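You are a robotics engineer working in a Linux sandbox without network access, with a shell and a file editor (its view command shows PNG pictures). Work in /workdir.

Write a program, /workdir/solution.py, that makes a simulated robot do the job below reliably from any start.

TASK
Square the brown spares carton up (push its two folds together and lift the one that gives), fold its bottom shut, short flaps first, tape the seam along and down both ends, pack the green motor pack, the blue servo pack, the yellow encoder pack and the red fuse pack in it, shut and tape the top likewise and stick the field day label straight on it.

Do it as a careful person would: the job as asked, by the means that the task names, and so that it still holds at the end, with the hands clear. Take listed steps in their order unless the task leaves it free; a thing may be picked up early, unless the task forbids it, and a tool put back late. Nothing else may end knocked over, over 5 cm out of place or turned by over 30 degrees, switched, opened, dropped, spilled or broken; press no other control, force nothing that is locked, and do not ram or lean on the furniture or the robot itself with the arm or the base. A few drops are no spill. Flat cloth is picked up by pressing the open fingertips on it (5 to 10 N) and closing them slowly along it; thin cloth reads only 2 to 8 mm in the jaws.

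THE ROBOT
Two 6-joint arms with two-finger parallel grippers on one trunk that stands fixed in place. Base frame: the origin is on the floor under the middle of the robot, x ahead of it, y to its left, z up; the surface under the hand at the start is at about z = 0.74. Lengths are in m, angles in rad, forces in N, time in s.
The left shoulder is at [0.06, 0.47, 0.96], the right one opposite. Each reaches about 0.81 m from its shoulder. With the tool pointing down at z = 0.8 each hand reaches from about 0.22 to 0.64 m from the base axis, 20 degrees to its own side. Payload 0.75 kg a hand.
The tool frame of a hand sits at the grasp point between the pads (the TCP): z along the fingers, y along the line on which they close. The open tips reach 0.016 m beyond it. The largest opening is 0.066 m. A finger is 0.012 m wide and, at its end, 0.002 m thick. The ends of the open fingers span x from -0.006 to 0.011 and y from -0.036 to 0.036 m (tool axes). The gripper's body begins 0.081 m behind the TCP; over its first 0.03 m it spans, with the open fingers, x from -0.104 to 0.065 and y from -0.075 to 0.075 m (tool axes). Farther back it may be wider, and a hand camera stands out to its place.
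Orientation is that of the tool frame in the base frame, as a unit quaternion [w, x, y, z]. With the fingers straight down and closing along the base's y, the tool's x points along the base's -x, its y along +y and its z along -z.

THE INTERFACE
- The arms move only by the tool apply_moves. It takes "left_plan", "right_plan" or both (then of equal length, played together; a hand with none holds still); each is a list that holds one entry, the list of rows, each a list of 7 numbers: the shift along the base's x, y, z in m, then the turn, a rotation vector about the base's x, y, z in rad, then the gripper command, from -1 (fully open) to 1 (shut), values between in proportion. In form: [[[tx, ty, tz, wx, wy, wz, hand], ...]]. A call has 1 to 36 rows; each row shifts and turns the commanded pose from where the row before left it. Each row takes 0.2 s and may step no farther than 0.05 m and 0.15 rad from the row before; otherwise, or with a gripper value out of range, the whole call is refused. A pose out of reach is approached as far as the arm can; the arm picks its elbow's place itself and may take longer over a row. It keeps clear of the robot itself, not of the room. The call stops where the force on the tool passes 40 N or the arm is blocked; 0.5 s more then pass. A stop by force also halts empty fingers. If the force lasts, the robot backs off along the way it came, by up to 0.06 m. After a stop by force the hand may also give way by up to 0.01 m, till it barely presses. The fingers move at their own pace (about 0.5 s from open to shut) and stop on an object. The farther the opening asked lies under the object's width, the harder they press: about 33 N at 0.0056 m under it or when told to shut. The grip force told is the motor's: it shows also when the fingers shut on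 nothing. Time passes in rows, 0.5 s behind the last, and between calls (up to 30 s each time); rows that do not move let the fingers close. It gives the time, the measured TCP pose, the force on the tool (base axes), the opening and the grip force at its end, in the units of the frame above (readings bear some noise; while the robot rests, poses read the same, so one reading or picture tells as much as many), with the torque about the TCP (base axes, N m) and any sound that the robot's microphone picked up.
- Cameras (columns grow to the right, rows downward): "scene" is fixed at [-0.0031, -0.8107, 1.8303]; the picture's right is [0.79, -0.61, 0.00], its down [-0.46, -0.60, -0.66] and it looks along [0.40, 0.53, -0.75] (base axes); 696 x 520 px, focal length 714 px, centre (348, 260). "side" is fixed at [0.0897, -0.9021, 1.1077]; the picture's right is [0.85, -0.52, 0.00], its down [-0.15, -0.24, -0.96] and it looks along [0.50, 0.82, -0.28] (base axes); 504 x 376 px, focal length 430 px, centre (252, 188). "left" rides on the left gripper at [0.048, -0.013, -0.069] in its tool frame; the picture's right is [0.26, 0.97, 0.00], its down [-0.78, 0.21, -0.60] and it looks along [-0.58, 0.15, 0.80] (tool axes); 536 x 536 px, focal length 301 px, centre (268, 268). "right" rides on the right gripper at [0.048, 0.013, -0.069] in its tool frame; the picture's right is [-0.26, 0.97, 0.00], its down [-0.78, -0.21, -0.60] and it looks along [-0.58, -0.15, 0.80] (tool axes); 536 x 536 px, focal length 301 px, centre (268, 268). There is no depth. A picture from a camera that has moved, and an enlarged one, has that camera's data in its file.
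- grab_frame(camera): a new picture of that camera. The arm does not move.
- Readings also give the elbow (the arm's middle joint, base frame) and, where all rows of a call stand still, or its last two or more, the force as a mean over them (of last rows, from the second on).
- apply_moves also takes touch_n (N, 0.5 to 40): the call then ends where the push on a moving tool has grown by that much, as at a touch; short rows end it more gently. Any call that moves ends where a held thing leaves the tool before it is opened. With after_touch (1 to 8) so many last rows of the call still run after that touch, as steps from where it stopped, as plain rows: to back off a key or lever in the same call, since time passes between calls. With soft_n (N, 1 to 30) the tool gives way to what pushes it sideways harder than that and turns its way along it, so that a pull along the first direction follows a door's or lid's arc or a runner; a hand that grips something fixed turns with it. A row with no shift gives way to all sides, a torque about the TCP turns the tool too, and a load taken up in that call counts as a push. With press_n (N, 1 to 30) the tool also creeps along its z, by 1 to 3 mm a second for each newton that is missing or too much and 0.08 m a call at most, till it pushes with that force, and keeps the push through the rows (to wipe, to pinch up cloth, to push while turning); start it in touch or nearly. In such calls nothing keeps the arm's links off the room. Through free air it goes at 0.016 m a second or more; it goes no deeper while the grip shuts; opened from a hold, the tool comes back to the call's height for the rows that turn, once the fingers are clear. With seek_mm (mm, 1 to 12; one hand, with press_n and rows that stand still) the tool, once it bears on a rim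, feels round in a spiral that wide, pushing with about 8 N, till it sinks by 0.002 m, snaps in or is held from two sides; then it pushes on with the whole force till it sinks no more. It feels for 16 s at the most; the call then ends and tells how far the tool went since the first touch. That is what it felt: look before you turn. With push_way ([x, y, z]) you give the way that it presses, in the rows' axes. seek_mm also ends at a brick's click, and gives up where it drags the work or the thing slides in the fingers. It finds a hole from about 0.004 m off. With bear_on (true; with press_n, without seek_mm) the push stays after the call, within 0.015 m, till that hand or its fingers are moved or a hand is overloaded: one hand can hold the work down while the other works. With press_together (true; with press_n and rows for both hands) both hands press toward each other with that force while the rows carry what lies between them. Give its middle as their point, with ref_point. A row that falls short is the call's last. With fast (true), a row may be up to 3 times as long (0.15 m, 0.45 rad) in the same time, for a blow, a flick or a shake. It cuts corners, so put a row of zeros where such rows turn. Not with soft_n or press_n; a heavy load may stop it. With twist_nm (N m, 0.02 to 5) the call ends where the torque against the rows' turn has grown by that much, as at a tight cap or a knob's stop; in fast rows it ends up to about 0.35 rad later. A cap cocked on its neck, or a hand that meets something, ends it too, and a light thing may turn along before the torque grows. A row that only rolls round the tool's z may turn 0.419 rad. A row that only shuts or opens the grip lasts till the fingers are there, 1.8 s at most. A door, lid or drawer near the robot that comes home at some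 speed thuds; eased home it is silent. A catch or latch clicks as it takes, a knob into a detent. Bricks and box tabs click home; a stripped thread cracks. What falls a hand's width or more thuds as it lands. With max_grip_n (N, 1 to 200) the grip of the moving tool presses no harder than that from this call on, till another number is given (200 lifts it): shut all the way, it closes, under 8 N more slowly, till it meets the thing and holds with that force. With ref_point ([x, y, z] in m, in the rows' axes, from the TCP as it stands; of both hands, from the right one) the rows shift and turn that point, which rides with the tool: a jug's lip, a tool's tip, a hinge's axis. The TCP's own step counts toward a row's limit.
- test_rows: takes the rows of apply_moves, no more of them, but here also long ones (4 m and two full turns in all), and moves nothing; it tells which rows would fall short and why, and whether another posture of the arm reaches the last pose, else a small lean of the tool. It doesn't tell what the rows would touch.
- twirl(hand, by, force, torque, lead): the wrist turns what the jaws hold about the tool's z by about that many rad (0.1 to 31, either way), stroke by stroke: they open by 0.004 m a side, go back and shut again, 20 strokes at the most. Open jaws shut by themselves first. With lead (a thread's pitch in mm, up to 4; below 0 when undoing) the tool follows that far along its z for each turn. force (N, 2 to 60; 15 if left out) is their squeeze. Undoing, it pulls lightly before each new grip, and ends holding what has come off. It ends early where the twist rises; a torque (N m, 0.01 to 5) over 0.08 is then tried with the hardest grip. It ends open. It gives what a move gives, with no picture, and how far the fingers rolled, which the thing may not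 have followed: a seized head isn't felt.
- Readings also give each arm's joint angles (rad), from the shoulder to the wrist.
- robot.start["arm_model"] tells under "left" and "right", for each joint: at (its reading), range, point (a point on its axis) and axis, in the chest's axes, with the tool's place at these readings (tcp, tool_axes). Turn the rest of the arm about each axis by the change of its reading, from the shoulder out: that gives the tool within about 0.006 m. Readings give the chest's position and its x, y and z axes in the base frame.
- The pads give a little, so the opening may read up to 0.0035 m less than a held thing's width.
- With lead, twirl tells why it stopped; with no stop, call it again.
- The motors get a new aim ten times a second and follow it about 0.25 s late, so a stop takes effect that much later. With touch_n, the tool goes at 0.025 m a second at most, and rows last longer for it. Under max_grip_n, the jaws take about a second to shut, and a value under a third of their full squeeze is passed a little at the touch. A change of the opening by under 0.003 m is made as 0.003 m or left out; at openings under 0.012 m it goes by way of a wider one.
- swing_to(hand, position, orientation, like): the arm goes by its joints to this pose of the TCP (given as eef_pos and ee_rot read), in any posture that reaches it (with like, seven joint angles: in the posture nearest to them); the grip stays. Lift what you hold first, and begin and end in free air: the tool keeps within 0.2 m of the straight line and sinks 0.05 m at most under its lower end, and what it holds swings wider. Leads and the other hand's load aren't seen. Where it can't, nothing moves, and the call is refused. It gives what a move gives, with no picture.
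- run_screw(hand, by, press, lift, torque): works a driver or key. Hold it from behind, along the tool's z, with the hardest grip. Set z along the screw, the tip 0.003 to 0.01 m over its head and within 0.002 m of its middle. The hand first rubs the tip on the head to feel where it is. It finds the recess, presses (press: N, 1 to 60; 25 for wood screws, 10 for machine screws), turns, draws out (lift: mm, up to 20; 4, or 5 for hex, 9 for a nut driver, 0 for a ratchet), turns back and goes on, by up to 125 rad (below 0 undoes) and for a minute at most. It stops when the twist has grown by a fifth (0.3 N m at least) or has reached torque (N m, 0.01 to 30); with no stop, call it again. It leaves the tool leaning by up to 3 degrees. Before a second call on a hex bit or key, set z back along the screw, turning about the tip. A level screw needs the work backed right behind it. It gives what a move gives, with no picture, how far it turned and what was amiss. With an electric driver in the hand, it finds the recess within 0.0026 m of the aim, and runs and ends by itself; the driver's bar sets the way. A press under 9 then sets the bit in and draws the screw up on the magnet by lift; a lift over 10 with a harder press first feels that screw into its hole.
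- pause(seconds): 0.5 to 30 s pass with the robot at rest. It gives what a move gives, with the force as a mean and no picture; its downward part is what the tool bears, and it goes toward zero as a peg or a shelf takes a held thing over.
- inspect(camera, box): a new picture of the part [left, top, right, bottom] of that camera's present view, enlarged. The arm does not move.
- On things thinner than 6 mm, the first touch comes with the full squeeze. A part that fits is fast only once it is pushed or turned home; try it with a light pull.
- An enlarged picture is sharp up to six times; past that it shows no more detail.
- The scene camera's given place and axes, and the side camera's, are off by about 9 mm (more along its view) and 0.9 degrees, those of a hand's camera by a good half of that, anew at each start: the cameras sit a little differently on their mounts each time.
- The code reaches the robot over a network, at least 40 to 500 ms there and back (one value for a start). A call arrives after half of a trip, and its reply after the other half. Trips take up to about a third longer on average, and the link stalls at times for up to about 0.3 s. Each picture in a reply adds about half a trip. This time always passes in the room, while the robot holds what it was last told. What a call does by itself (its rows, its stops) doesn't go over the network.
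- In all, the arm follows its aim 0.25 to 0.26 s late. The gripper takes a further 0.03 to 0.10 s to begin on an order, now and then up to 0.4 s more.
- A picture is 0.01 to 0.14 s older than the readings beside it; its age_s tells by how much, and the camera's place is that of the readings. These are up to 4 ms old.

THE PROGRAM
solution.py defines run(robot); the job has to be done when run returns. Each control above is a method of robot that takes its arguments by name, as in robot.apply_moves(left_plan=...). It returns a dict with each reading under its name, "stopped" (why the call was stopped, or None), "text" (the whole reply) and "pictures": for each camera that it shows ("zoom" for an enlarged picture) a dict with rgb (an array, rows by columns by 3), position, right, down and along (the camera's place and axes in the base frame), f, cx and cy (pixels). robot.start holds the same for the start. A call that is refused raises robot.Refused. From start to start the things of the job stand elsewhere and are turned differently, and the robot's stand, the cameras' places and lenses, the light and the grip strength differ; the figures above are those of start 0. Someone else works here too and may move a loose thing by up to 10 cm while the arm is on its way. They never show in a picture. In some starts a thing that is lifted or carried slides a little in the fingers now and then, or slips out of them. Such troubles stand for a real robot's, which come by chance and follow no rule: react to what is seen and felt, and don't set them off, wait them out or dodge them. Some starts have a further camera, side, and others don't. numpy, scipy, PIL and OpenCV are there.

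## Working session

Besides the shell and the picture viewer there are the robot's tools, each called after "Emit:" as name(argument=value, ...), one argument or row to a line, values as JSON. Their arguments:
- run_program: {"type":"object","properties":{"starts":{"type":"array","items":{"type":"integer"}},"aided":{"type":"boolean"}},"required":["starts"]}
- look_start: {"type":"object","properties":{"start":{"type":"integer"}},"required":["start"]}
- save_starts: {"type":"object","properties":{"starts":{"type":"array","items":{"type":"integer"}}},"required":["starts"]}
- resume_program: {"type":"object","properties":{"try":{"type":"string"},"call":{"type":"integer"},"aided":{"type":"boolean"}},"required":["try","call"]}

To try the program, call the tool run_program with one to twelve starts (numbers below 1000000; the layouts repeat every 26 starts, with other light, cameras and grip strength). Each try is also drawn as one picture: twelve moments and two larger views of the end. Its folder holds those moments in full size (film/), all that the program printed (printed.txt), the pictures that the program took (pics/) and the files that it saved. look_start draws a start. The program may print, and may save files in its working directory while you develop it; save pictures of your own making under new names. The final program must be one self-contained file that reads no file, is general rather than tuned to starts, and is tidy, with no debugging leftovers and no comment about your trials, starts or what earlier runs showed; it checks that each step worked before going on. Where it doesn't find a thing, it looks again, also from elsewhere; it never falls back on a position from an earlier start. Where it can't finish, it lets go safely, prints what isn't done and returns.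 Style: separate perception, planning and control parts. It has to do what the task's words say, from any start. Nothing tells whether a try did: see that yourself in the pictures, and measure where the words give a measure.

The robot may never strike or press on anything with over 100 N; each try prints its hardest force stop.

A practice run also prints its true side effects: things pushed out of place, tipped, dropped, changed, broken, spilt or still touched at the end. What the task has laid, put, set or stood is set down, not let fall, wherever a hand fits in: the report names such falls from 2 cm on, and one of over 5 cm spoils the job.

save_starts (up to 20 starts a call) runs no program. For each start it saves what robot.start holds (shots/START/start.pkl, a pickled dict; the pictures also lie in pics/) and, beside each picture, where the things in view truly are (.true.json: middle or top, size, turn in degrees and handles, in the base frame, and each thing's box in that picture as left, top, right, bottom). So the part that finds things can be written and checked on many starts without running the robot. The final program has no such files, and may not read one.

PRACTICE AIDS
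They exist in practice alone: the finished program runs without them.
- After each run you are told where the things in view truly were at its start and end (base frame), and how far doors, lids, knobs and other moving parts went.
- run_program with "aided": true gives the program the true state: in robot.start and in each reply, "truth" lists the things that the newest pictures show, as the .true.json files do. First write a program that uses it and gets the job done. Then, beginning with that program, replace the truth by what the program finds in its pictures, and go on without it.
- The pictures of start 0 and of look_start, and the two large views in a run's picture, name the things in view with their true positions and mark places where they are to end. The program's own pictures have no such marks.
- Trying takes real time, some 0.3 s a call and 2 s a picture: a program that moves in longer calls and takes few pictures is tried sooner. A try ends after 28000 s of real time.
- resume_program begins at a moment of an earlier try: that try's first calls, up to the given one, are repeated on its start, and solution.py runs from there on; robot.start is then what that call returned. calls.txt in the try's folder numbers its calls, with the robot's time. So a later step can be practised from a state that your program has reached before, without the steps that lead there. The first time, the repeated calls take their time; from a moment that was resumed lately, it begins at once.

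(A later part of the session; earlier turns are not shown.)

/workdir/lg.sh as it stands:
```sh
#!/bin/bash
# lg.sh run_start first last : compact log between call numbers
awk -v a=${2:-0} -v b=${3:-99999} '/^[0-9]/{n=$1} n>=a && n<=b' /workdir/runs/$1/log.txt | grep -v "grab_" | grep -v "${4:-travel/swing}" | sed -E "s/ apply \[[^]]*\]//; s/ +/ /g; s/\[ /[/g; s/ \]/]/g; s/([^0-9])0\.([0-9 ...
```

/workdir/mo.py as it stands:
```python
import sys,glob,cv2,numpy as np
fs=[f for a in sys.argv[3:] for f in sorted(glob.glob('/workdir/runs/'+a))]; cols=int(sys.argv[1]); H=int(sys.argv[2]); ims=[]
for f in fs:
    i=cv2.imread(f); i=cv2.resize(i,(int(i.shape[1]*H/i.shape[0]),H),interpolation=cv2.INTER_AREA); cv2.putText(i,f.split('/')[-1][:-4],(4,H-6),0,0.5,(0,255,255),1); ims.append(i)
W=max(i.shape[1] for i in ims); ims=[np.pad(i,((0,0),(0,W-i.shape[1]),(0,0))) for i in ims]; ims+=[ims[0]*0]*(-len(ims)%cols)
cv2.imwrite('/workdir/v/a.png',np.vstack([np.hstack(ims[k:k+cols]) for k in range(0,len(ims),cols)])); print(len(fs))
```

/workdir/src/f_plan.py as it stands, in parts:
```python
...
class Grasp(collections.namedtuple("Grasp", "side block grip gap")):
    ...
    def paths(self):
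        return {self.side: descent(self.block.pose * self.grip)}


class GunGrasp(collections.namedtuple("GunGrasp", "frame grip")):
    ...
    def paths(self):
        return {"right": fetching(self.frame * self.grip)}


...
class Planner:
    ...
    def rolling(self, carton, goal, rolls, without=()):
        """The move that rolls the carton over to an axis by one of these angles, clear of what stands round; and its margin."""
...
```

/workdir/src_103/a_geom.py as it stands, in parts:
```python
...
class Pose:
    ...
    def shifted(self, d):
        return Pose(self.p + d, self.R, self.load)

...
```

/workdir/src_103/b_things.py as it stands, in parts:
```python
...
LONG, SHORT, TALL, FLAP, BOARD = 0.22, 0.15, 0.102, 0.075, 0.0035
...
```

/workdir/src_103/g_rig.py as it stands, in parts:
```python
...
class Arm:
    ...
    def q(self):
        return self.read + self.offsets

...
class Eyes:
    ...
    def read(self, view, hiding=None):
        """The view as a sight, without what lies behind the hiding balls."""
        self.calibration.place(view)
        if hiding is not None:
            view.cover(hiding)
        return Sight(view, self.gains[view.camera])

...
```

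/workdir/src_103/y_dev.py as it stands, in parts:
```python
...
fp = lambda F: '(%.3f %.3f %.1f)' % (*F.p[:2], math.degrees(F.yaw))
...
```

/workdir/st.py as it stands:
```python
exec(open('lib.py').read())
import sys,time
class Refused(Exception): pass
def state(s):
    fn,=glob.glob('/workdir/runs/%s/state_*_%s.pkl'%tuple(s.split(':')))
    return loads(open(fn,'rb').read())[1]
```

```bash
cd /workdir && for s in 51 47 44 29; do echo == $s; grep "^#" runs/104_start$s/log.txt | sed -n '/STEP 2/,$p' | cut -c1-190 | head -32; done
```

```text
== 51
# STEP 2 squaring the carton up 128
# find_sleeve  sleeve(0.439 -0.068 -73.1) 2 0.2s TRUE in [0.396, -0.08, 0.819] y-74.0 tNone bb=0 bw=178 fb=0 ft=0 lb=0 lt=0 lw=2 rb=0 rw=2
# find_sleeve  sleeve(0.439 -0.068 -72.9) 94 0.2s TRUE in [0.396, -0.081, 0.818] y-73.0 tNone bb=0 bt=0 bw=88 fb=0 lb=0 lt=0 lw=91 rb=0 rw=91
# STEP 3 standing it bottom up 158
# find_carton  carton(0.385 -0.152 23.3) inv [0. 0. 0. 0.] 0.1s TRUE in [0.39, -0.17, 0.818] y-61.0 tNone bb=0 bt=0 bw=88 lb=0 lt=0 lw=91 rb=0 rw=91
# STEP 4 folding its bottom shut 183
# find_carton  carton(0.379 -0.158 21.6) inv [0. 0. 0. 0.] 0.1s TRUE in [0.39, -0.17, 0.818] y-61.0 tNone bb=0 bt=0 bw=88 lb=0 lt=0 lw=91 rb=0 rw=91
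# TROUBLE the hands haven't got the carton between them
# find_carton  carton(0.353 -0.114 15.7) inv [0. 0. 0. 0.] 0.1s TRUE in [0.354, -0.113, 0.818] y-69.0 tNone bb=0 bt=0 bw=104 fb=0 lb=1 lt=0 lw=75 rb=1 rw=75
# find_carton  carton(0.359 -0.135 18.0) inv [0. 0. 0. 0.] 0.1s TRUE in [0.354, -0.113, 0.818] y-69.0 tNone bb=0 bt=0 bw=104 lb=1 lt=0 lw=75 rb=1 rw=75
# find_carton  carton(0.425 -0.119 30.2) inv [0. 0. 0. 0.] 0.1s TRUE in [0.413, -0.118, 0.818] y-58.0 tNone bb=0 bt=0 bw=106 fb=0 lb=1 lt=0 lw=73 rb=1 rw=73
# TROUBLE the hands haven't got the carton between them
# find_carton  carton(0.383 -0.059 19.9) inv [0. 0. 0. 0.] 0.1s TRUE in [0.382, -0.067, 0.818] y-60.0 tNone bb=0 bt=0 bw=109 fb=0 lb=1 lt=0 lw=70 rb=1 rw=70
# find_carton  carton(0.394 -0.078 29.1) inv [0. 0. 0. 0.] 0.1s TRUE in [0.382, -0.067, 0.818] y-60.0 tNone bb=0 bt=0 bw=109 fb=0 lb=1 lt=0 lw=70 rb=1 rw=70
# TROUBLE the hands haven't got the carton between them
# find_carton  carton(0.354 0.039 27.6) inv [0. 0. 0. 0.] 0.1s TRUE in [0.342, 0.033, 0.818] y-64.0 tNone bb=0 bt=0 bw=127 fb=0 lb=1 lt=0 lw=52 rb=1 rw=52
# find_carton  carton(0.345 0.009 -4.7) inv [0. 0. 0. 0.] 0.1s TRUE in [0.342, 0.033, 0.818] y-64.0 tNone bb=0 bt=0 bw=127 lb=1 lt=0 lw=52 rb=1 rw=52
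# find_carton  carton(0.338 0.043 8.9) inv [0. 0. 0. 0.] 0.1s TRUE in [0.342, 0.033, 0.818] y-64.0 tNone bb=0 bt=0 bw=127 lb=1 lt=0 lw=52 rb=1 rw=52
# find_carton  carton(0.344 0.025 -0.9) inv [0. 0. 0. 0.] 0.1s TRUE in [0.342, 0.033, 0.818] y-64.0 tNone bb=0 bt=0 bw=127 lb=1 lt=0 lw=52 rb=1 rw=52
# find_carton  carton(0.341 0.019 6.3) inv [0. 0. 0. 0.] 0.1s TRUE in [0.342, 0.033, 0.818] y-64.0 tNone bb=0 bt=0 bw=127 lb=1 lt=0 lw=52 rb=1 rw=52
# TROUBLE the hands haven't got the carton between them
# find_carton  carton(0.347 0.092 18.9) inv [0. 0. 0. 0.] 0.1s TRUE in [0.351, 0.096, 0.818] y-73.0 tNone bb=1 bt=0 bw=127 fb=0 lb=1 lt=0 lw=52 rb=0 rw=52
# find_carton  carton(0.350 0.089 15.3) inv [0. 0. 0. 0.] 0.1s TRUE in [0.351, 0.096, 0.818] y-73.0 tNone bb=1 bt=0 bw=127 lb=1 lt=0 lw=52 rb=0 rw=52
# find_carton  carton(0.348 0.089 15.3) inv [0. 0. 0. 0.] 0.1s TRUE in [0.351, 0.096, 0.818] y-73.0 tNone bb=1 bt=0 bw=127 lb=1 lt=0 lw=52 rb=0 rw=52
# TROUBLE the hands haven't got the carton between them
== 47
# STEP 2 squaring the carton up 167
# find_sleeve  sleeve(0.411 -0.166 -79.5) 3 0.2s TRUE in [0.367, -0.174, 0.818] y-80.0 tNone bb=0 bw=178 fb=0 ft=0 lb=0 lt=0 lw=2 rb=0 rw=2
# TROUBLE the fold doesn't give
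# find_sleeve  sleeve(0.411 -0.137 -83.1) 2 0.1s TRUE in [0.365, -0.143, 0.818] y-84.0 tNone bb=0 bw=178 fb=0 ft=0 lb=0 lt=0 lw=2 rb=0 rw=2
# TROUBLE the fold doesn't give
# find_sleeve  sleeve(0.411 -0.107 -87.1) 2 0.2s TRUE in [0.366, -0.11, 0.818] y-87.0 tNone bb=0 bw=178 fb=0 ft=0 lb=0 lt=0 lw=2 rb=0 rw=2
# find_sleeve  sleeve(0.421 -0.107 -88.0) 94 0.2s TRUE in [0.374, -0.107, 0.818] y-88.0 tNone bb=0 bt=0 bw=88 lb=0 lt=0 lw=91 rb=0 rt=0 rw=91
# STEP 3 standing it bottom up 254
# find_carton  carton(0.365 -0.151 24.7) inv [0. 0. 0. 0.] 0.1s TRUE in [0.365, -0.165, 0.818] y-63.0 tNone bb=0 bt=0 bw=89 lb=0 lt=0 lw=90 rb=0 rw=90
# STEP 4 folding its bottom shut 279
# find_carton  carton(0.364 -0.154 23.5) inv [0. 0. 0. 0.] 0.1s TRUE in [0.365, -0.165, 0.818] y-63.0 tNone bb=0 bt=0 bw=89 lb=0 lt=0 lw=90 rb=0 rw=90
# TROUBLE the hands haven't got the carton between them
# find_carton  carton(0.348 -0.095 22.4) inv [0. 0. 0. 0.] 0.1s TRUE in [0.334, -0.104, 0.818] y-66.0 tNone bb=0 bt=0 bw=108 fb=0 lb=1 lt=0 lw=71 rb=1 rw=71
# find_carton  carton(0.347 -0.119 21.8) inv [0. 0. 0. 0.] 0.1s TRUE in [0.334, -0.104, 0.818] y-66.0 tNone bb=0 bt=0 bw=108 lb=1 lt=0 lw=71 rb=1 rw=71
# TROUBLE the hands haven't got the carton between them
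# find_carton  carton(0.311 -0.038 14.2) inv [0. 0. 0. 0.] 0.1s TRUE in [0.311, -0.057, 0.818] y-66.0 tNone bb=0 bt=0 bw=115 fb=0 lb=1 lt=0 lw=64 rb=1 rw=64
# find_carton  carton(0.336 -0.058 28.0) inv [0. 0. 0. 0.] 0.1s TRUE in [0.311, -0.057, 0.818] y-66.0 tNone bb=0 bt=0 bw=115 lb=1 lt=0 lw=64 rb=1 rw=64
# TROUBLE the hands haven't got the carton between them
== 44
# STEP 2 squaring the carton up 113
# find_sleeve  sleeve(0.406 -0.086 -97.0) 2 0.2s TRUE in [0.366, -0.083, 0.818] y-96.0 tNone bb=0 bw=178 fb=0 ft=0 lb=0 lt=0 lw=2 rb=0 rw=2
# TROUBLE the fold doesn't give
# find_sleeve  sleeve(0.414 -0.073 -99.9) 2 0.2s TRUE in [0.373, -0.067, 0.818] y-99.0 tNone bb=0 bw=178 fb=0 ft=0 lb=0 lt=0 lw=2 rb=0 rw=2
# TROUBLE the fold doesn't give
# find_sleeve  sleeve(0.421 -0.061 -102.2) 5 0.2s TRUE in [0.381, -0.052, 0.818] y-102.0 tNone bb=0 bt=0 bw=174 fb=0 lb=0 lw=5 rb=0 rt=0 rw=5
# find_sleeve  sleeve(0.438 0.067 -105.6) 20 0.1s TRUE in [0.392, 0.065, 0.83] y-105.0 tNone bb=0 bt=0 bw=153 fb=1 lb=0 lt=0 lw=27 rb=0 rw=27
# TROUBLE the carton doesn't stay square
# find_sleeve  sleeve(0.437 0.062 -106.3) 22 0.2s TRUE in [0.392, 0.065, 0.83] y-105.0 tNone bb=0 bt=0 bw=153 fb=1 lb=0 lw=27 rb=0 rt=0 rw=27
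# find_sleeve  sleeve(0.439 0.066 -106.9) 25 0.1s TRUE in [0.393, 0.07, 0.83] y-105.0 tNone bb=0 bt=0 bw=153 fb=1 lb=0 lw=26 rb=0 rt=0 rw=26
# TROUBLE the carton doesn't stay square
# find_sleeve  sleeve(0.440 0.069 -106.3) 21 0.2s TRUE in [0.393, 0.07, 0.83] y-105.0 tNone bb=0 bt=0 bw=153 fb=1 lb=0 lw=26 rb=0 rt=0 rw=26
# find_sleeve  sleeve(0.420 0.072 -105.2) 94 0.1s TRUE in [0.38, 0.085, 0.818] y-106.0 tNone bb=0 bt=0 bw=88 lb=0 lt=0 lw=92 rb=0 rt=0 rw=92
# STEP 3 standing it bottom up 266
# find_carton  carton(0.377 0.066 73.0) inv [0. 0. 0. 0.] 0.1s TRUE in [0.389, 0.133, 0.818] y-104.0 tNone bb=1 bt=0 bw=136 fb=0 lb=0 lt=0 lw=43 rb=0 rt=0 rw=43
# STEP 4 folding its bottom shut 292
# find_carton  None 0.1s TRUE in [0.389, 0.133, 0.818] y-104.0 tNone bb=1 bt=0 bw=136 lb=0 lw=43 rb=0 rt=0 rw=43
# find_carton  None 0.1s TRUE in [0.389, 0.133, 0.818] y-104.0 tNone bb=1 bt=0 bw=136 rb=0 rw=43
# find_carton  None 0.2s TRUE in [0.389, 0.133, 0.818] y-104.0 tNone bb=1 bw=136 lb=0 lt=0 lw=43 rb=0
# find_carton  None 0.2s TRUE in [0.389, 0.133, 0.818] y-104.0 tNone bb=1 bt=0 bw=136 fb=0 ft=1 lb=0 lt=0 lw=43
# TROUBLE the carton is not to be seen
# find_carton  None 0.1s TRUE in [0.389, 0.133, 0.818] y-104.0 tNone bb=1 bt=0 bw=136 lb=0 lw=43 rb=0 rt=0 rw=43
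# find_carton  None 0.1s TRUE in [0.389, 0.133, 0.818] y-104.0 tNone bb=1 bt=0 bw=136 rb=0 rw=43
# find_carton  None 0.2s TRUE in [0.389, 0.133, 0.818] y-104.0 tNone bb=1 bw=136 lb=0 lt=0 lw=43 rb=0
# find_carton  None 0.2s TRUE in [0.389, 0.133, 0.818] y-104.0 tNone bb=1 bt=0 bw=136 fb=0 ft=1 lb=0 lt=0 lw=43
# TROUBLE the carton is not to be seen
== 29
# STEP 2 squaring the carton up 171
# find_sleeve  sleeve(0.405 -0.202 -77.9) 2 0.1s TRUE in [0.374, -0.207, 0.818] y-78.0 tNone bb=0 bw=178 fb=0 ft=0 lb=0 lt=0 lw=2 rb=0 rw=2
# TROUBLE the fold doesn't give
# find_sleeve  sleeve(0.405 -0.179 -82.1) 2 0.2s TRUE in [0.372, -0.181, 0.818] y-82.0 tNone bb=0 bw=178 fb=0 ft=0 lb=0 lt=0 lw=2 rb=0 rw=2
# TROUBLE the fold doesn't give
# find_sleeve  sleeve(0.412 -0.165 -84.2) 2 0.2s TRUE in [0.379, -0.166, 0.818] y-84.0 tNone bb=0 bw=178 fb=0 ft=0 lb=0 lt=0 lw=2 rb=0 rw=2
# find_sleeve  sleeve(0.435 -0.209 -102.5) 80 0.2s TRUE in [0.403, -0.194, 0.818] y-102.0 tNone bb=0 bt=0 bw=100 lb=0 lt=4 lw=79 rb=0 rt=0 rw=79
# TROUBLE the carton doesn't stay square
# find_sleeve  sleeve(0.435 -0.209 -102.8) 80 0.2s TRUE in [0.403, -0.194, 0.818] y-102.0 tNone bb=0 bt=0 bw=100 fb=0 lb=0 lt=4 lw=79 rb=0 rw=79
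# TROUBLE a move of the left arm is out of reach
# find_sleeve  sleeve(0.436 -0.210 -102.5) 80 0.2s TRUE in [0.403, -0.194, 0.818] y-102.0 tNone bb=0 bt=0 bw=100 fb=0 lb=0 lt=4 lw=79 rb=0 rw=79
# TROUBLE a move of the left arm is out of reach
```

```bash
cd /workdir && W=230 ./lg.sh 104_start51 158 215; ls runs/104_start51/*.png | head -30; cat src/h_hands.py
```

```text
# find_sleeve sleeve(.439 -.068 -72.9) 94 .2s TRUE in [.396, -.081, .818] y-73.0 tNone bb=0 bt=0 bw=88 fb=0 lb=0 lt=0 lw=91 rb=0 rw=91
# STEP 3 standing it bottom up 158
162 322s begin/travel/set_jaws |l p[.387 .098 .994] e[-1 0 0] f[3 -2 -1] g45
164 327s begin/travel/set_jaws |r p[.492 -.224 .997] e[2 -2 1] f[-1 0 1] g44
168 331s g/carry/reach |l p[.394 .08 .835] e[1 -1 1] f[-1 2 3] g45 |r p[.486 -.208 .841] e[2 -3 4] f[-4 -1 2] g44
169 332s carry/reach/settle |r p[.484 -.205 .834] e[0 0 -2] f[-1 1 2] g44
170 334s stand/g/carry |l p[.402 .058 .83] e[2 -1 6] f[-6 12 0] g45 |r p[.478 -.186 .823] e[0 -2 -3] f[3 -10 1] g44
171 342s stand/g/carry |l p[.369 -.043 .907] e[2 -3 7] f[-2 5 2] g45 |r p[.494 -.243 .897] e[-10 16 -3] f[7 -1 -2] g44
172 344s stand/g/carry |l p[.367 -.042 .873] e[0 -3 9] f[-6 9 4] g45 |r p[.502 -.252 .869] e[-2 7 5] f[-3 -6 6] g44
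173 347s stand/g/carry |l p[.344 -.009 1.034] e[-2 -3 -2] f[-1 0 -3] g45 |r p[.528 -.294 1.033] e[2 -1 -3] f[1 0 -3] g44
177 355s begin/travel/set_jaws |l p[.303 .07 1.115] e[1 1 1] f[0 0 -2] g66
181 362s begin/travel/set_jaws |r p[.3 -.267 1.192] e[0 -2 2] f[3 1 1] g66
# find_carton carton(.385 -.152 23.3) inv [0. 0. 0. 0.] .1s TRUE in [.39, -.17, .818] y-61.0 tNone bb=0 bt=0 bw=88 lb=0 lt=0 lw=91 rb=0 rw=91
183 inspe {'camera': 'scene', 'box': [135, 153, 467, 401]} 362s g/<lambda>/snap
# STEP 4 folding its bottom shut 183
# find_carton carton(.379 -.158 21.6) inv [0. 0. 0. 0.] .1s TRUE in [.39, -.17, .818] y-61.0 tNone bb=0 bt=0 bw=88 lb=0 lt=0 lw=91 rb=0 rw=91
191 374s begin/travel/set_jaws |l p[.318 -.001 1.011] e[1 0 -1] f[0 0 1] g45
193 378s begin/travel/set_jaws |r p[.44 -.308 1.019] e[2 -1 -1] f[2 -1 2] g44
197 382s g/carry/reach |l p[.323 -.019 .852] e[0 -1 0] f[-1 2 2] g45 |r p[.431 -.29 .86] e[0 -1 1] f[1 1 1] g44
198 385s slide/g/carry |l p[.333 -.043 .849] e[1 -5 6] f[-4 7 1] g45 |r p[.416 -.261 .85] e[-7 9 0] f[3 -4 0] g45
# TROUBLE the hands haven't got the carton between them
200 390s rec/recover/withdraw |l p[.324 -.021 1.017] e[1 0 0] f[1 0 -3] g45
201 394s rec/recover/withdraw |r p[.418 -.266 1.03] e[2 -1 0] f[1 -1 -2] g44
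202 swing {'hand': 'left'} 395s take_over/take_over/jump |l p[.325 -.021 1.018] e[1 0 1] f[-1 0 0] g45
203 swing {'hand': 'right'} 397s take_over/take_over/jump |r p[.417 -.266 1.031] e[1 -1 1] f[-1 1 0] g44
207 403s begin/travel/set_jaws |l p[.263 .07 1.116] e[0 0 2] f[1 -1 -1] g66
210 408s begin/travel/set_jaws |r p[.253 -.282 1.191] e[1 -1 1] f[-1 0 -2] g66
# find_carton carton(.353 -.114 15.7) inv [0. 0. 0. 0.] .1s TRUE in [.354, -.113, .818] y-69.0 tNone bb=0 bt=0 bw=104 fb=0 lb=1 lt=0 lw=75 rb=1 rw=75
# find_carton carton(.359 -.135 18.0) inv [0. 0. 0. 0.] .1s TRUE in [.354, -.113, .818] y-69.0 tNone bb=0 bt=0 bw=104 lb=1 lt=0 lw=75 rb=1 rw=75
runs/104_start51/film.png
runs/104_start51/s_183_c.png
runs/104_start51/s_199_fail.png
runs/104_start51/s_239_c.png
runs/104_start51/s_253_fail.png
runs/104_start51/s_283_fail.png
runs/104_start51/s_361_fail.png
runs/104_start51/s_404_fail.png


def part(move, first, last=None):
    """Some of a move's waypoints."""
    return {side: path[first:last] for side, path in move.paths.items()}


class Hands:
    """Takes the hands about the room on clear ways."""

    def __init__(self, rig, planner):
        self.rig, self.planner = rig, planner
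        self.held = dict.fromkeys(SIDES)  # balls that cover what each hand holds, in its tool frame

    def balls(self, side):
        return self.planner.balls(side, [self.rig[side].aim], self.rig[side].gap, self.held[side])

    def travel(self, side, path, gap=None, other_stays=False):
        """Bring a hand to the start of a path, in the posture that suits all of it. The other hand makes way.

        A heavy thing is carried low, and turned the short way round.
        """
        arm, held = self.rig[side], self.held[side]
        margin, goal = arm.model.rate(path, arm.aimed)
        if margin < -0.2:
            raise Trouble("a move of the %s arm is out of reach" % side)
        if arm.weight:
            goal = min((q for room, q in arm.model.postures(path) if room >= min(margin, 0.1)),
                       key=functools.partial(arm.model.turning, arm.aimed))
        widest = arm.gap if gap is None or held is not None else max(arm.gap, gap)

        def route():
            return self.planner.route(side, arm.aimed, goal, widest, held, self.balls(OTHER[side]), arm.weight > 0)

        if np.abs(goal - arm.aimed).max() > 0.002:
            if not other_stays and (apart(self.planner.balls(side, along(path), widest, held), self.balls(OTHER[side])) < 0.05
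                                    or not self.planner.can(route)):
                self.rest(OTHER[side])
            for q in route():
                self.rig.swing({side: q}, spin=0.7 if held is None else 0.4)
        if gap is not None and held is None:
            self.rig.set_jaws(side, gap)

    def begin(self, move):
        for k, (side, path) in enumerate(move.paths.items()):
            there = self.rig[side].aim.gap(path[0])[0] < 0.02
            self.travel(side, path, move.gap, k > 0 or there and len(move.paths) > 1)

    def rest(self, side):
        self.travel(side, [self.planner.home(side)], other_stays=True)

    def hold(self, side, thing=None, grip=None, weight=0.0, balance=(0, 0, 0)):
        """Note what a hand holds from now on: a thing in its own frame, and the hand's pose in that frame."""
        arm = self.rig[side]
        self.held[side] = None if thing is None else swept(outline(thing), [grip.inv()])
        arm.weight, arm.balance = weight, np.zeros(3) if thing is None else grip.inv()(balance)

    def withdraw(self, side):
        """Draw a hand out of whatever it is doing: a little back, and up."""
        arm = self.rig[side]
        here = arm.pose
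        inward = unit((arm.model.shoulder - here.p) * (1, 1, 0))
        rise = max(SAFE_LEVEL - 0.05 - here.p[2], 0)
        for height, back in ((rise, 0), (rise, 0.04), (rise / 2, 0.04), (0, 0)) if rise else ():
            drawn = here.shifted(-here.R[:, 2] * 0.025)
            path = [here, drawn, drawn.shifted(Z * height + inward * back)]
            if self.planner.can(arm.track, along(path)):
                self.rig.go({side: path}, speed=0.08)
                break

    def take_over(self, side):
        """The robot refuses this while the hands are close together."""
        try:
            self.rig.take_over(side)
        except self.rig.robot.Refused:
            self.rest(side)
            self.rig.take_over(side)


class Scout:
    """Keeps the planner's world up to date by looking at it."""

    def __init__(self, eyes, hands):
        self.eyes, self.hands, self.rig, self.planner = eyes, hands, hands.rig, hands.planner
        self.fallen = {}  # the points of the table over which things have left a hand

    def sights(self, cameras):
        """Pictures from where the cameras are now."""
        return [self.eyes.read(self.eyes.view(camera), np.concatenate(
            [self.hands.balls(side) for side in SIDES if side != camera])) for camera in cameras]

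    def look(self, target, sides, distance, around=0, slant=35):
        """Pictures of a target by those of these hands that get to see it, from their shoulders' side or so far round."""
        sights = []
        for side in sides:
            view = side, target, distance, bearing(self.rig[side].model.shoulder - target) + rad(around), slant
            if self.hands.held[side] is None and self.planner.can(self.planner.watch, *view):
                self.hands.begin(self.planner.watch(*view))
                sights += self.sights([side])
        return sights

    def look_at_end(self, side):
        """A picture of the end of the carton that is toward a hand, and of its top."""
        carton = self.planner.world.things["carton"]
        target = carton.frame((0, SIGN[side] * END, carton.top - 0.01))
        self.hands.begin(self.planner.watch(side, target, 0.24, bearing(target - carton.frame.p), 45))
        return self.sights([side])[0]

    def look_inside(self, name):
        """Find the open carton anew from right above, and a pack if it is in there."""
        world = self.planner.world
        sights = [sight for around in (70, -20)
                  for sight in self.look(world.things["carton"].frame(Z * 0.05), ["right"], 0.29, around, 12)]
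        carton = self.locate("carton", sights=sights)
        tops = [block.corners()[:, 2].max() for block in world.packed.values()]
        block = find_pack(sights, name, TABLE + vec(FLOOR, *tops))
        return block if block and carton.holds(block) else None

    def look_at_label(self):
        """The angle by which the label is askew on the carton; None if it is not on there."""
        sights = self.look(self.planner.world.things["carton"].frame(Z * TALL), SIDES, 0.33, 0, 25)
        place = label_place(self.locate("carton", sights=sights), "left")
        label = find_label(sights, place)
        return label and abs(wrap(label.yaw - place.yaw))

    def sweep(self):
        """Pictures of the whole table."""
        sights = []
        for side, y in (("left", 0.4), ("left", 0.2), ("left", 0), ("right", -0.1), ("right", -0.35), ("right", -0.6)):
            for x, around in ((0.36, 25), (0.54, -25)):
                sights += self.look(vec(x, y, TABLE), [side], 0.36, around)
        return sights + self.sights(["scene"])

    def survey(self):
        """Calibrate the arms and the cameras, and find everything."""
        rig, views = self.rig, []
        for side in SIDES:
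            rig.take_over(side)
            rig.set_jaws(side, MAX_GAP)
        for k, poses in enumerate(zip(*(surveying(side, rig[side].model.shoulder) for side in SIDES))):
            rig.swing({side: rig[side].model.rate([pose], rig[side].aimed)[1] for side, pose in zip(SIDES, poses)})
            views += [self.eyes.view(camera) for camera in SIDES + ("scene",) * (k in (0, len(SURVEY) - 1))]
        sights = self.eyes.calibrate(views)
        if self.chart(sights):
            missing = self.chart(sights + self.sweep())
            if missing:
                raise Trouble("not to be seen: " + ", ".join(TITLES[name] for name in missing))

    def chart(self, sights):
        """Make the world from these pictures; returns the names of the things that they don't show."""
        things = {name: thing for name in COLOURS if (thing := self.find(sights, name))}
        edge = table_edge(sights)
        known = [block for thing in things.values() for block in thing.blocks()]
        self.planner.world = World(edge, things, clutter(sights, edge, known))
        return [name for name in COLOURS if name not in things]

    @staticmethod
    def find(sights, name, guess=None):
        if name in PACKS:
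            return find_pack(sights, name)
        if name != "carton":
            return find_gun(sights) if name == "gun" else find_feeder(sights)
        if guess is None:
            return find_flat_carton(sights)
        return find_sleeve(sights, guess) if isinstance(guess, Sleeve) else find_carton(sights, guess)

    def locate(self, name, sides=None, sights=()):
        """Find a thing anew: in the pictures given, then from near where it was, then all over the table."""
        things, sights = self.planner.world.things, list(sights)
        target = self.fallen.pop(name, middle(things[name]))
        sides = sides or (SIDES if name == "carton" else ["left" if target[1] > -0.03 else "right"])
        distance = 0.4 if name == "carton" else 0.3
        looks = [functools.partial(self.look, target, sides, distance + more, around)
                 for more, around in ((0, 0), (0.06, 50), (0.06, -50))]
        if name == "gun":
            looks[0] = lambda: self.look(target, sides, 0.38, 45, 25) + self.look(target, sides, distance)
        for look in [list] * bool(sights) + looks + [self.sweep]:
            sights += look()
            thing = sights and self.find(sights, name, things[name])
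            if name in PACKS and isinstance(things["carton"], Carton):
                if things["carton"].holds(thing) if thing else look is looks[0]:
                    thing = self.look_inside(name)
            if thing:
                things[name] = thing
                return thing
        raise Trouble("the %s is not to be seen" % TITLES[name])

    def stays(self, name, sides):
        """Whether a thing that these hands have come to is where it was taken to be. If not, it is found anew."""
        before = self.planner.world.things[name]
        sights = self.sights([side for side in sides if self.hands.held[side] is None])
        if name not in PACKS and shown_in_place(sights + self.sights(["scene"]), COLOURS[name], before):
            return True
        now = self.locate(name, sights=sights if name in PACKS else ())
        return norm(middle(now) - middle(before)) < 0.015
```

```bash
cd /workdir && python3 mo.py 3 420 "104_start51/s_183_c.png" "104_start51/s_199_fail.png" "104_start47/s_279_c.png" "104_start47/s_*_fail.png" 2>&1 | tail -1; ls runs/104_start47/s_*; W=230 ./lg.sh 104_start47 254 296 | grep -v set_jaws
```

```text
9
runs/104_start47/s_112_fail.png
runs/104_start47/s_188_fail.png
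runs/104_start47/s_216_fail.png
runs/104_start47/s_279_c.png
runs/104_start47/s_298_fail.png
runs/104_start47/s_326_fail.png
runs/104_start47/s_351_fail.png
# find_sleeve sleeve(.421 -.107 -88.0) 94 .2s TRUE in [.374, -.107, .818] y-88.0 tNone bb=0 bt=0 bw=88 lb=0 lt=0 lw=91 rb=0 rt=0 rw=91
# STEP 3 standing it bottom up 254
264 516s g/carry/reach |l p[.415 .051 .836] e[2 3 1] f[-3 2 2] g45 |r p[.43 -.249 .84] e[1 0 1] f[-4 0 2] g45
265 517s carry/reach/settle |l p[.413 .048 .833] e[0 0 -2] f[0 0 1] g45 |r p[.429 -.249 .837] e[0 0 -2] f[1 0 1] g45
266 520s stand/g/carry |l p[.416 .027 .825] e[3 1 1] f[-3 13 0] g45 |r p[.432 -.232 .828] e[3 -5 -1] f[-2 -12 2] g45
267 527s stand/g/carry |l p[.341 -.036 .908] e[2 -4 6] f[-3 5 2] g45 |r p[.473 -.233 .899] e[-10 14 -1] f[6 -2 -2] g45
268 529s stand/g/carry |l p[.338 -.037 .873] e[-1 -5 8] f[-5 7 2] g45 |r p[.477 -.235 .868] e[-6 11 4] f[-2 -4 5] g44
269 533s stand/g/carry |l p[.315 .001 1.035] e[-1 0 -2] f[0 0 -3] g45 |r p[.507 -.279 1.034] e[0 0 -2] f[0 0 -2] g45
# find_carton carton(.365 -.151 24.7) inv [0. 0. 0. 0.] .1s TRUE in [.365, -.165, .818] y-63.0 tNone bb=0 bt=0 bw=89 lb=0 lt=0 lw=90 rb=0 rw=90
279 inspe {'camera': 'scene', 'box': [110, 119, 421, 352]} 547s g/<lambda>/snap
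# STEP 4 folding its bottom shut 279
# find_carton carton(.364 -.154 23.5) inv [0. 0. 0. 0.] .1s TRUE in [.365, -.165, .818] y-63.0 tNone bb=0 bt=0 bw=89 lb=0 lt=0 lw=90 rb=0 rw=90
294 570s g/carry/reach |l p[.303 -.017 .853] e[-1 -1 1] f[-1 2 1] g45 |r p[.423 -.287 .856] e[0 2 0] f[2 -1 0] g45
295 571s carry/reach/settle |l p[.302 -.016 .85] e[-2 0 -2] f[1 -1 0] g45 |r p[.422 -.289 .855] e[-1 0 -2] f[0 1 0] g45
296 572s carry/reach/settle |l p[.305 -.016 .852] e[1 1 -1] f[0 0 -4] g45
```

View /workdir/v/a.png

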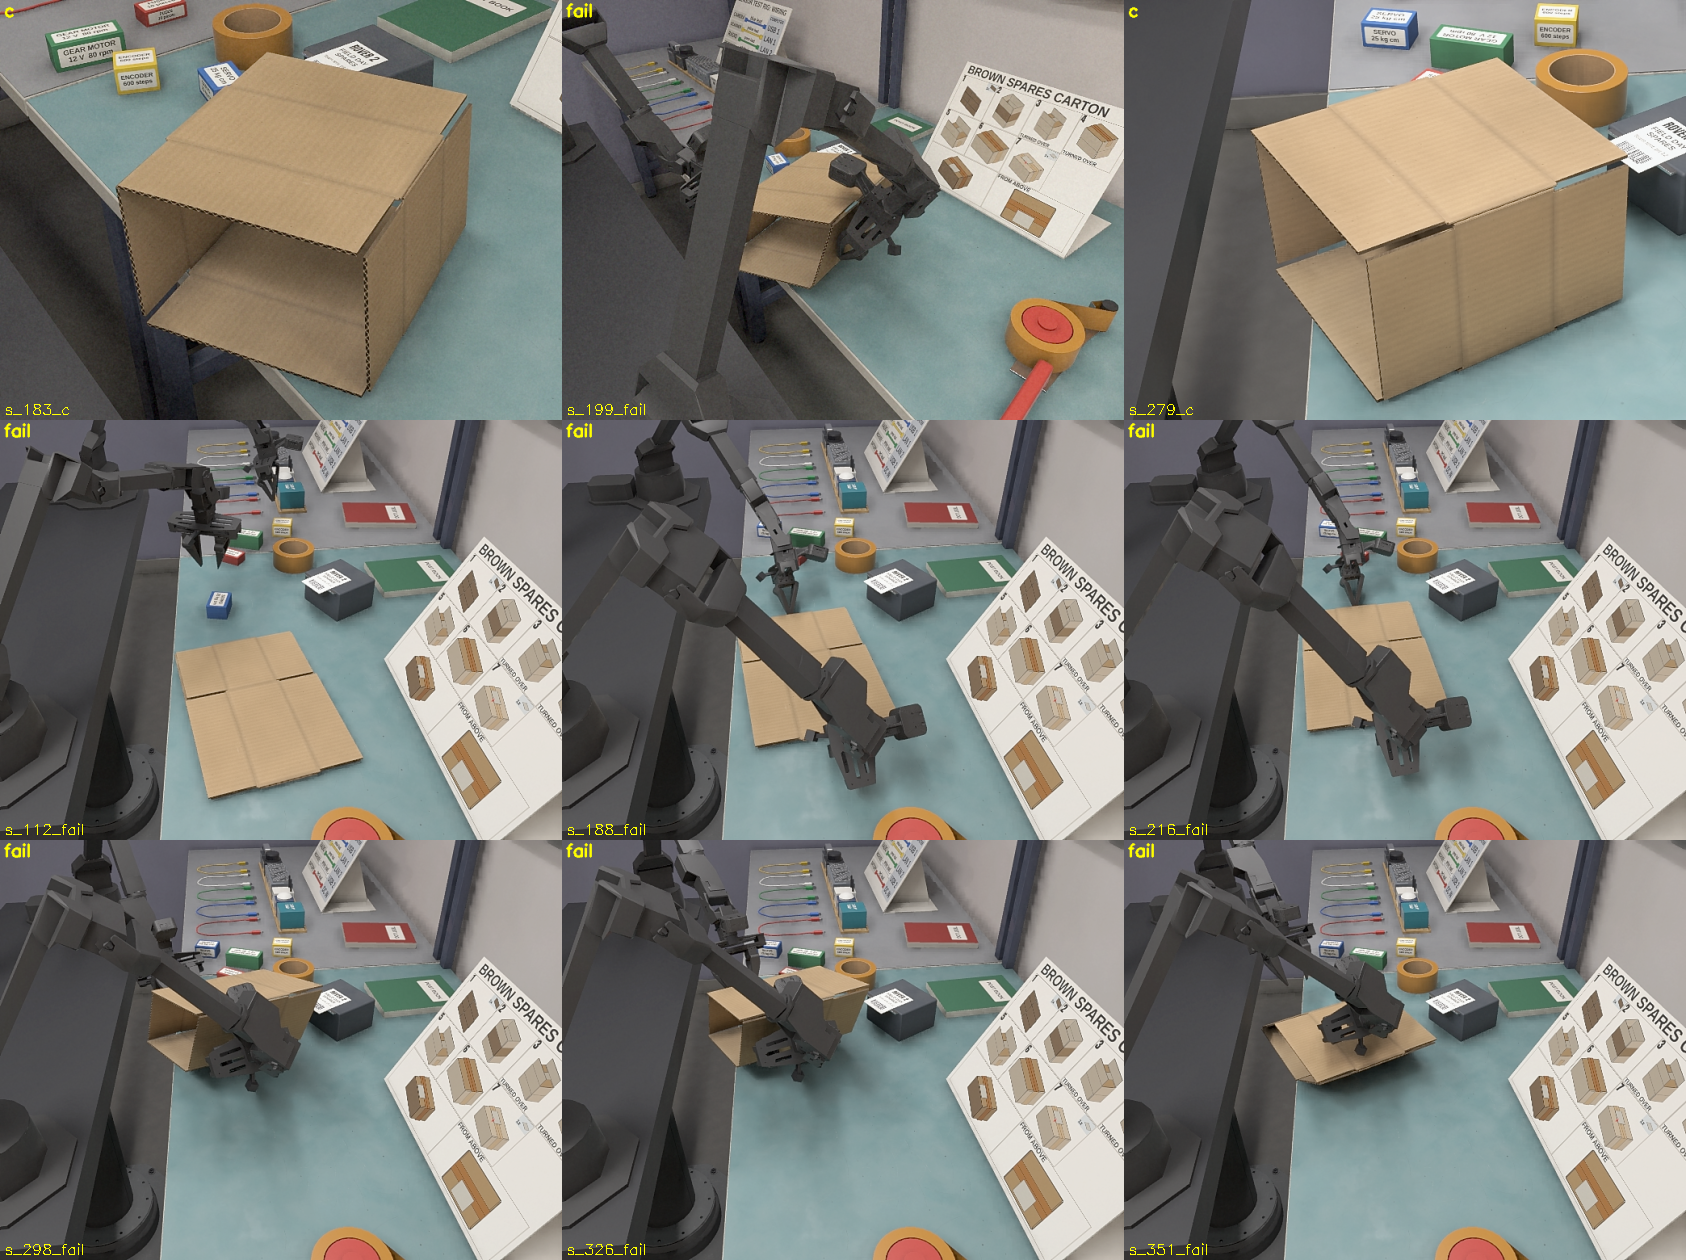

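```bash
cd /workdir && for r in 104_start27 104_start42 104_start49 102_start25 102_start21 102_start23; do echo == $r; sed -n '/STEP 3/,/STEP 4/p' runs/$r/log.txt | grep -E "stand/g/carry|find_carton" | sed -E "s/ apply \[[^]]*\]//; s/ +/ /g; s/\[ /[/g; s/([^0-9])0\.([0-9])/\1.\2/g" | cut -c1-170; done; cat > t61.py <<'E'
exec(open('st.py').read())
for s in sys.argv[1:]:
    J=state(s); P=J.planner; axis=J.work.shifted(Z*(FLAP+TALL/2))
    mv,m=P.rolling(J.carton,axis,(90,)); print(s,'margin',round(m,2),fp(J.work))
    for side,p in mv.paths.items():
        print(' ',side,[ (q.p.round(3),q.R[:,2].round(2),q.R[:,1].round(2)) for q in (p[3],p[12])])
E
python3 t61.py 104_start51:158 104_start47:254 $(cd runs; for r in 104_start27 104_start49; do echo $r:$(ls $r/state_03_* | sed 's/.*_//; s/.pkl//'); done)
```

```text
== 104_start27
170 t=299.6 stand/g/carry |l p[.475 .017 .825] e[1 1 1] f[-5 12 2] g45 |r p[.489 -.243 .825] e[2 -3 1] f[-4 -10 3] g45
171 t=306.6 stand/g/carry |l p[.361 -.041 .901] e[-1 -2 1] f[-6 9 0] g45 |r p[.5 -.266 .9 ] e[1 -6 -1] f[5 -7 -2] g45
172 t=308.3 stand/g/carry |l p[.36 -.042 .866] e[-2 -3 2] f[-7 11 1] g45 |r p[.5 -.265 .869] e[2 -5 4] f[-1 -8 5] g45
173 t=311.7 stand/g/carry |l p[.343 -.006 1.036] e[2 0 0] f[0 -1 -2] g45 |r p[.519 -.295 1.036] e[-1 -1 -1] f[1 0 -2] g45
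# find_carton carton(.422 -.147 33.5) inv [0. 0. 0. 0.] .1s TRUE in [.423, -.146, .911] y-57.0 tNone bb=0 bw=90 fb=0 ft=0 lb=0 lt=0 lw=89 rb=0 rw=89
== 104_start42
208 t=366.9 stand/g/carry |l p[.354 .062 .83 ] e[1 -2 6] f[-6 11 0] g45 |r p[.473 -.168 .824] e[2 -4 -1] f[7 -10 0] g45
209 t=373.9 stand/g/carry |l p[.361 -.04 .9 ] e[-2 -1 0] f[-6 10 2] g45 |r p[.499 -.26 .898] e[-1 -1 -2] f[12 -6 -3] g45
210 t=375.6 stand/g/carry |l p[.361 -.042 .867] e[-2 -2 3] f[-7 11 4] g45 |r p[.5 -.26 .867] e[0 -1 3] f[-1 -9 5] g45
211 t=378.9 stand/g/carry |l p[.34 -.006 1.033] e[-1 0 -3] f[-1 1 -3] g45 |r p[.522 -.292 1.033] e[0 1 -3] f[0 0 -2] g45
# find_carton carton(.426 -.146 34.9) inv [0. 0. 0. 0.] .1s TRUE in [.427, -.147, .911] y-57.0 tNone bb=0 bw=91 fb=0 ft=0 lb=0 lt=0 lw=88 rb=0 rw=88
== 104_start49
173 t=313.4 stand/g/carry |l p[.359 .059 .831] e[0 -3 7] f[-5 12 -1] g45 |r p[.443 -.183 .823] e[1 -3 -1] f[3 -10 1] g45
174 t=320.5 stand/g/carry |l p[.339 -.034 .904] e[0 -2 2] f[-6 8 2] g45 |r p[.484 -.247 .901] e[0 0 0] f[3 -5 -2] g45
175 t=322.3 stand/g/carry |l p[.338 -.034 .869] e[-1 -2 4] f[-7 9 3] g45 |r p[.484 -.247 .87 ] e[0 0 4] f[-1 -6 6] g45
176 t=325.7 stand/g/carry |l p[.317 .001 1.035] e[1 0 -3] f[0 0 -2] g45 |r p[.508 -.28 1.035] e[1 0 -2] f[0 0 -2] g45
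# find_carton carton(.406 -.134 39.6) inv [0. 0. 0. 0.] .1s TRUE in [.394, -.128, .911] y-53.0 tNone bb=0 bw=95 fb=0 ft=0 lb=0 lt=0 lw=84 rb=0 rw=84
== 102_start25
172 t=252.4 stand/g/carry |l p[.427 .068 .831] e[2 -1 6] f[-5 12 0] g45 |r p[.478 -.184 .822] e[2 -1 -1] f[1 -10 2] g45
173 t=259.2 stand/g/carry |l p[.366 -.049 .9 ] e[-1 -2 0] f[-6 12 0] g45 |r p[.495 -.273 .902] e[0 0 2] f[5 -7 -2] g45
174 t=260.8 stand/g/carry |l p[.366 -.05 .868] e[-2 -3 4] f[-7 12 4] g44 |r p[.495 -.273 .87 ] e[1 -1 6] f[0 -7 5] g45
175 t=264.0 stand/g/carry |l p[.348 -.013 1.034] e[0 -1 -2] f[0 0 -4] g45 |r p[.515 -.307 1.036] e[1 0 -1] f[2 0 -3] g45
# find_carton carton(.424 -.157 33.9) inv [0. 0. 0. 0.] .1s TRUE in [.418, -.155, .911] y-58.0 tNone bb=0 bw=93 fb=0 ft=0 lb=0 lt=0 lw=87 rb=0 rw=87
== 102_start21
191 t=309.5 stand/g/carry |l p[.396 -.033 .828] e[3 1 3] f[-5 15 0] g45 |r p[.436 -.292 .823] e[0 -5 0] f[2 -12 3] g45
192 t=316.4 stand/g/carry |l p[.339 -.033 .901] e[0 -1 0] f[-4 5 0] g45 |r p[.486 -.253 .903] e[2 -7 2] f[-1 -8 3] g45
193 t=318.0 stand/g/carry |l p[.337 -.034 .868] e[-3 -2 2] f[-8 11 2] g45 |r p[.487 -.251 .871] e[3 -5 7] f[0 -8 7] g46
194 t=321.3 stand/g/carry |l p[.317 0. 1.037] e[0 -1 0] f[0 -1 -2] g45 |r p[.507 -.28 1.033] e[0 -1 -3] f[1 1 -2] g45
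# find_carton carton(.409 -.140 36.4) inv [0. 0. 0. 0.] .1s TRUE in [.404, -.133, .911] y-54.0 tNone bb=0 bt=1 bw=92 fb=0 lb=0 lt=0 lw=87 rb=0 rw=87
== 102_start23
190 t=293.2 stand/g/carry |l p[.371 .061 .829] e[1 -1 5] f[-5 13 -1] g45 |r p[.444 -.187 .823] e[4 -2 0] f[2 -11 3] g45
191 t=300.0 stand/g/carry |l p[.338 -.034 .903] e[-1 -2 2] f[-6 10 2] g45 |r p[.482 -.249 .899] e[-2 -2 -1] f[3 -6 -1] g45
192 t=301.6 stand/g/carry |l p[.339 -.034 .87 ] e[0 -2 5] f[-7 9 2] g45 |r p[.483 -.25 .867] e[-1 -3 3] f[-2 -7 4] g45
193 t=304.8 stand/g/carry |l p[.316 -0. 1.037] e[0 -1 0] f[0 0 -4] g45 |r p[.508 -.282 1.033] e[1 -2 -4] f[1 0 -3] g45
# find_carton carton(.413 -.135 37.1) inv [0. 0. 0. 0.] .1s TRUE in [.4, -.134, .911] y-55.0 tNone bb=0 bt=1 bw=91 fb=0 lb=0 lt=0 lw=88 rb=0 rw=88
104_start51:158 margin 0.49 (0.435 -0.150 32.5)
  left [(array([0.4  , 0.059, 0.824]), array([ 0.29, -0.93, -0.22]), array([0.96, 0.29, 0.  ])), (array([ 0.368, -0.039,  0.9  ]), array([ 0.54, -0.84, -0.  ]), array([-0.,  0., -1.]))]
  right [(array([ 0.478, -0.184,  0.826]), array([-0.4 ,  0.84, -0.36]), array([-0.9 , -0.28,  0.34])), (array([ 0.505, -0.259,  0.9  ]), array([-0.42,  0.91, -0.05]), array([0.29, 0.18, 0.94]))]
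104_start47:254 margin 0.98 (0.410 -0.140 35.0)
  left [(array([0.414, 0.026, 0.825]), array([ 0.13, -0.96, -0.26]), array([0.94, 0.03, 0.34])), (array([ 0.339, -0.032,  0.901]), array([ 0.49, -0.87, -0.03]), array([ 0.28,  0.2 , -0.94]))]
  right [(array([ 0.429, -0.227,  0.829]), array([-0.22,  0.82, -0.52]), array([-0.94, -0.03,  0.34])), (array([ 0.484, -0.247,  0.9  ]), array([-0.4 ,  0.92, -0.07]), array([0.28, 0.2 , 0.94]))]
104_start27:158 margin 1.15 (0.430 -0.150 32.5)
  left [(array([0.473, 0.016, 0.824]), array([ 0.04, -0.97, -0.22]), array([1.  , 0.04, 0.  ])), (array([ 0.363, -0.039,  0.9  ]), array([ 0.54, -0.84, -0.  ]), array([-0.,  0., -1.]))]
  right [(array([ 0.488, -0.24 ,  0.824]), array([-0.24,  0.94, -0.24]), array([-0.77, -0.03,  0.64])), (array([ 0.498, -0.26 ,  0.901]), array([-0.35,  0.92, -0.17]), array([0.54, 0.35, 0.77]))]
104_start49:161 margin 1.01 (0.410 -0.140 35.0)
  left [(array([0.359, 0.062, 0.825]), array([ 0.38, -0.89, -0.26]), array([0.9 , 0.28, 0.34])), (array([ 0.339, -0.032,  0.901]), array([ 0.49, -0.87, -0.03]), array([ 0.28,  0.2 , -0.94]))]
  right [(array([ 0.442, -0.181,  0.824]), array([-0.48,  0.84, -0.24]), array([-0.73, -0.23,  0.64])), (array([ 0.483, -0.247,  0.901]), array([-0.39,  0.91, -0.17]), array([0.53, 0.37, 0.77]))]
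```

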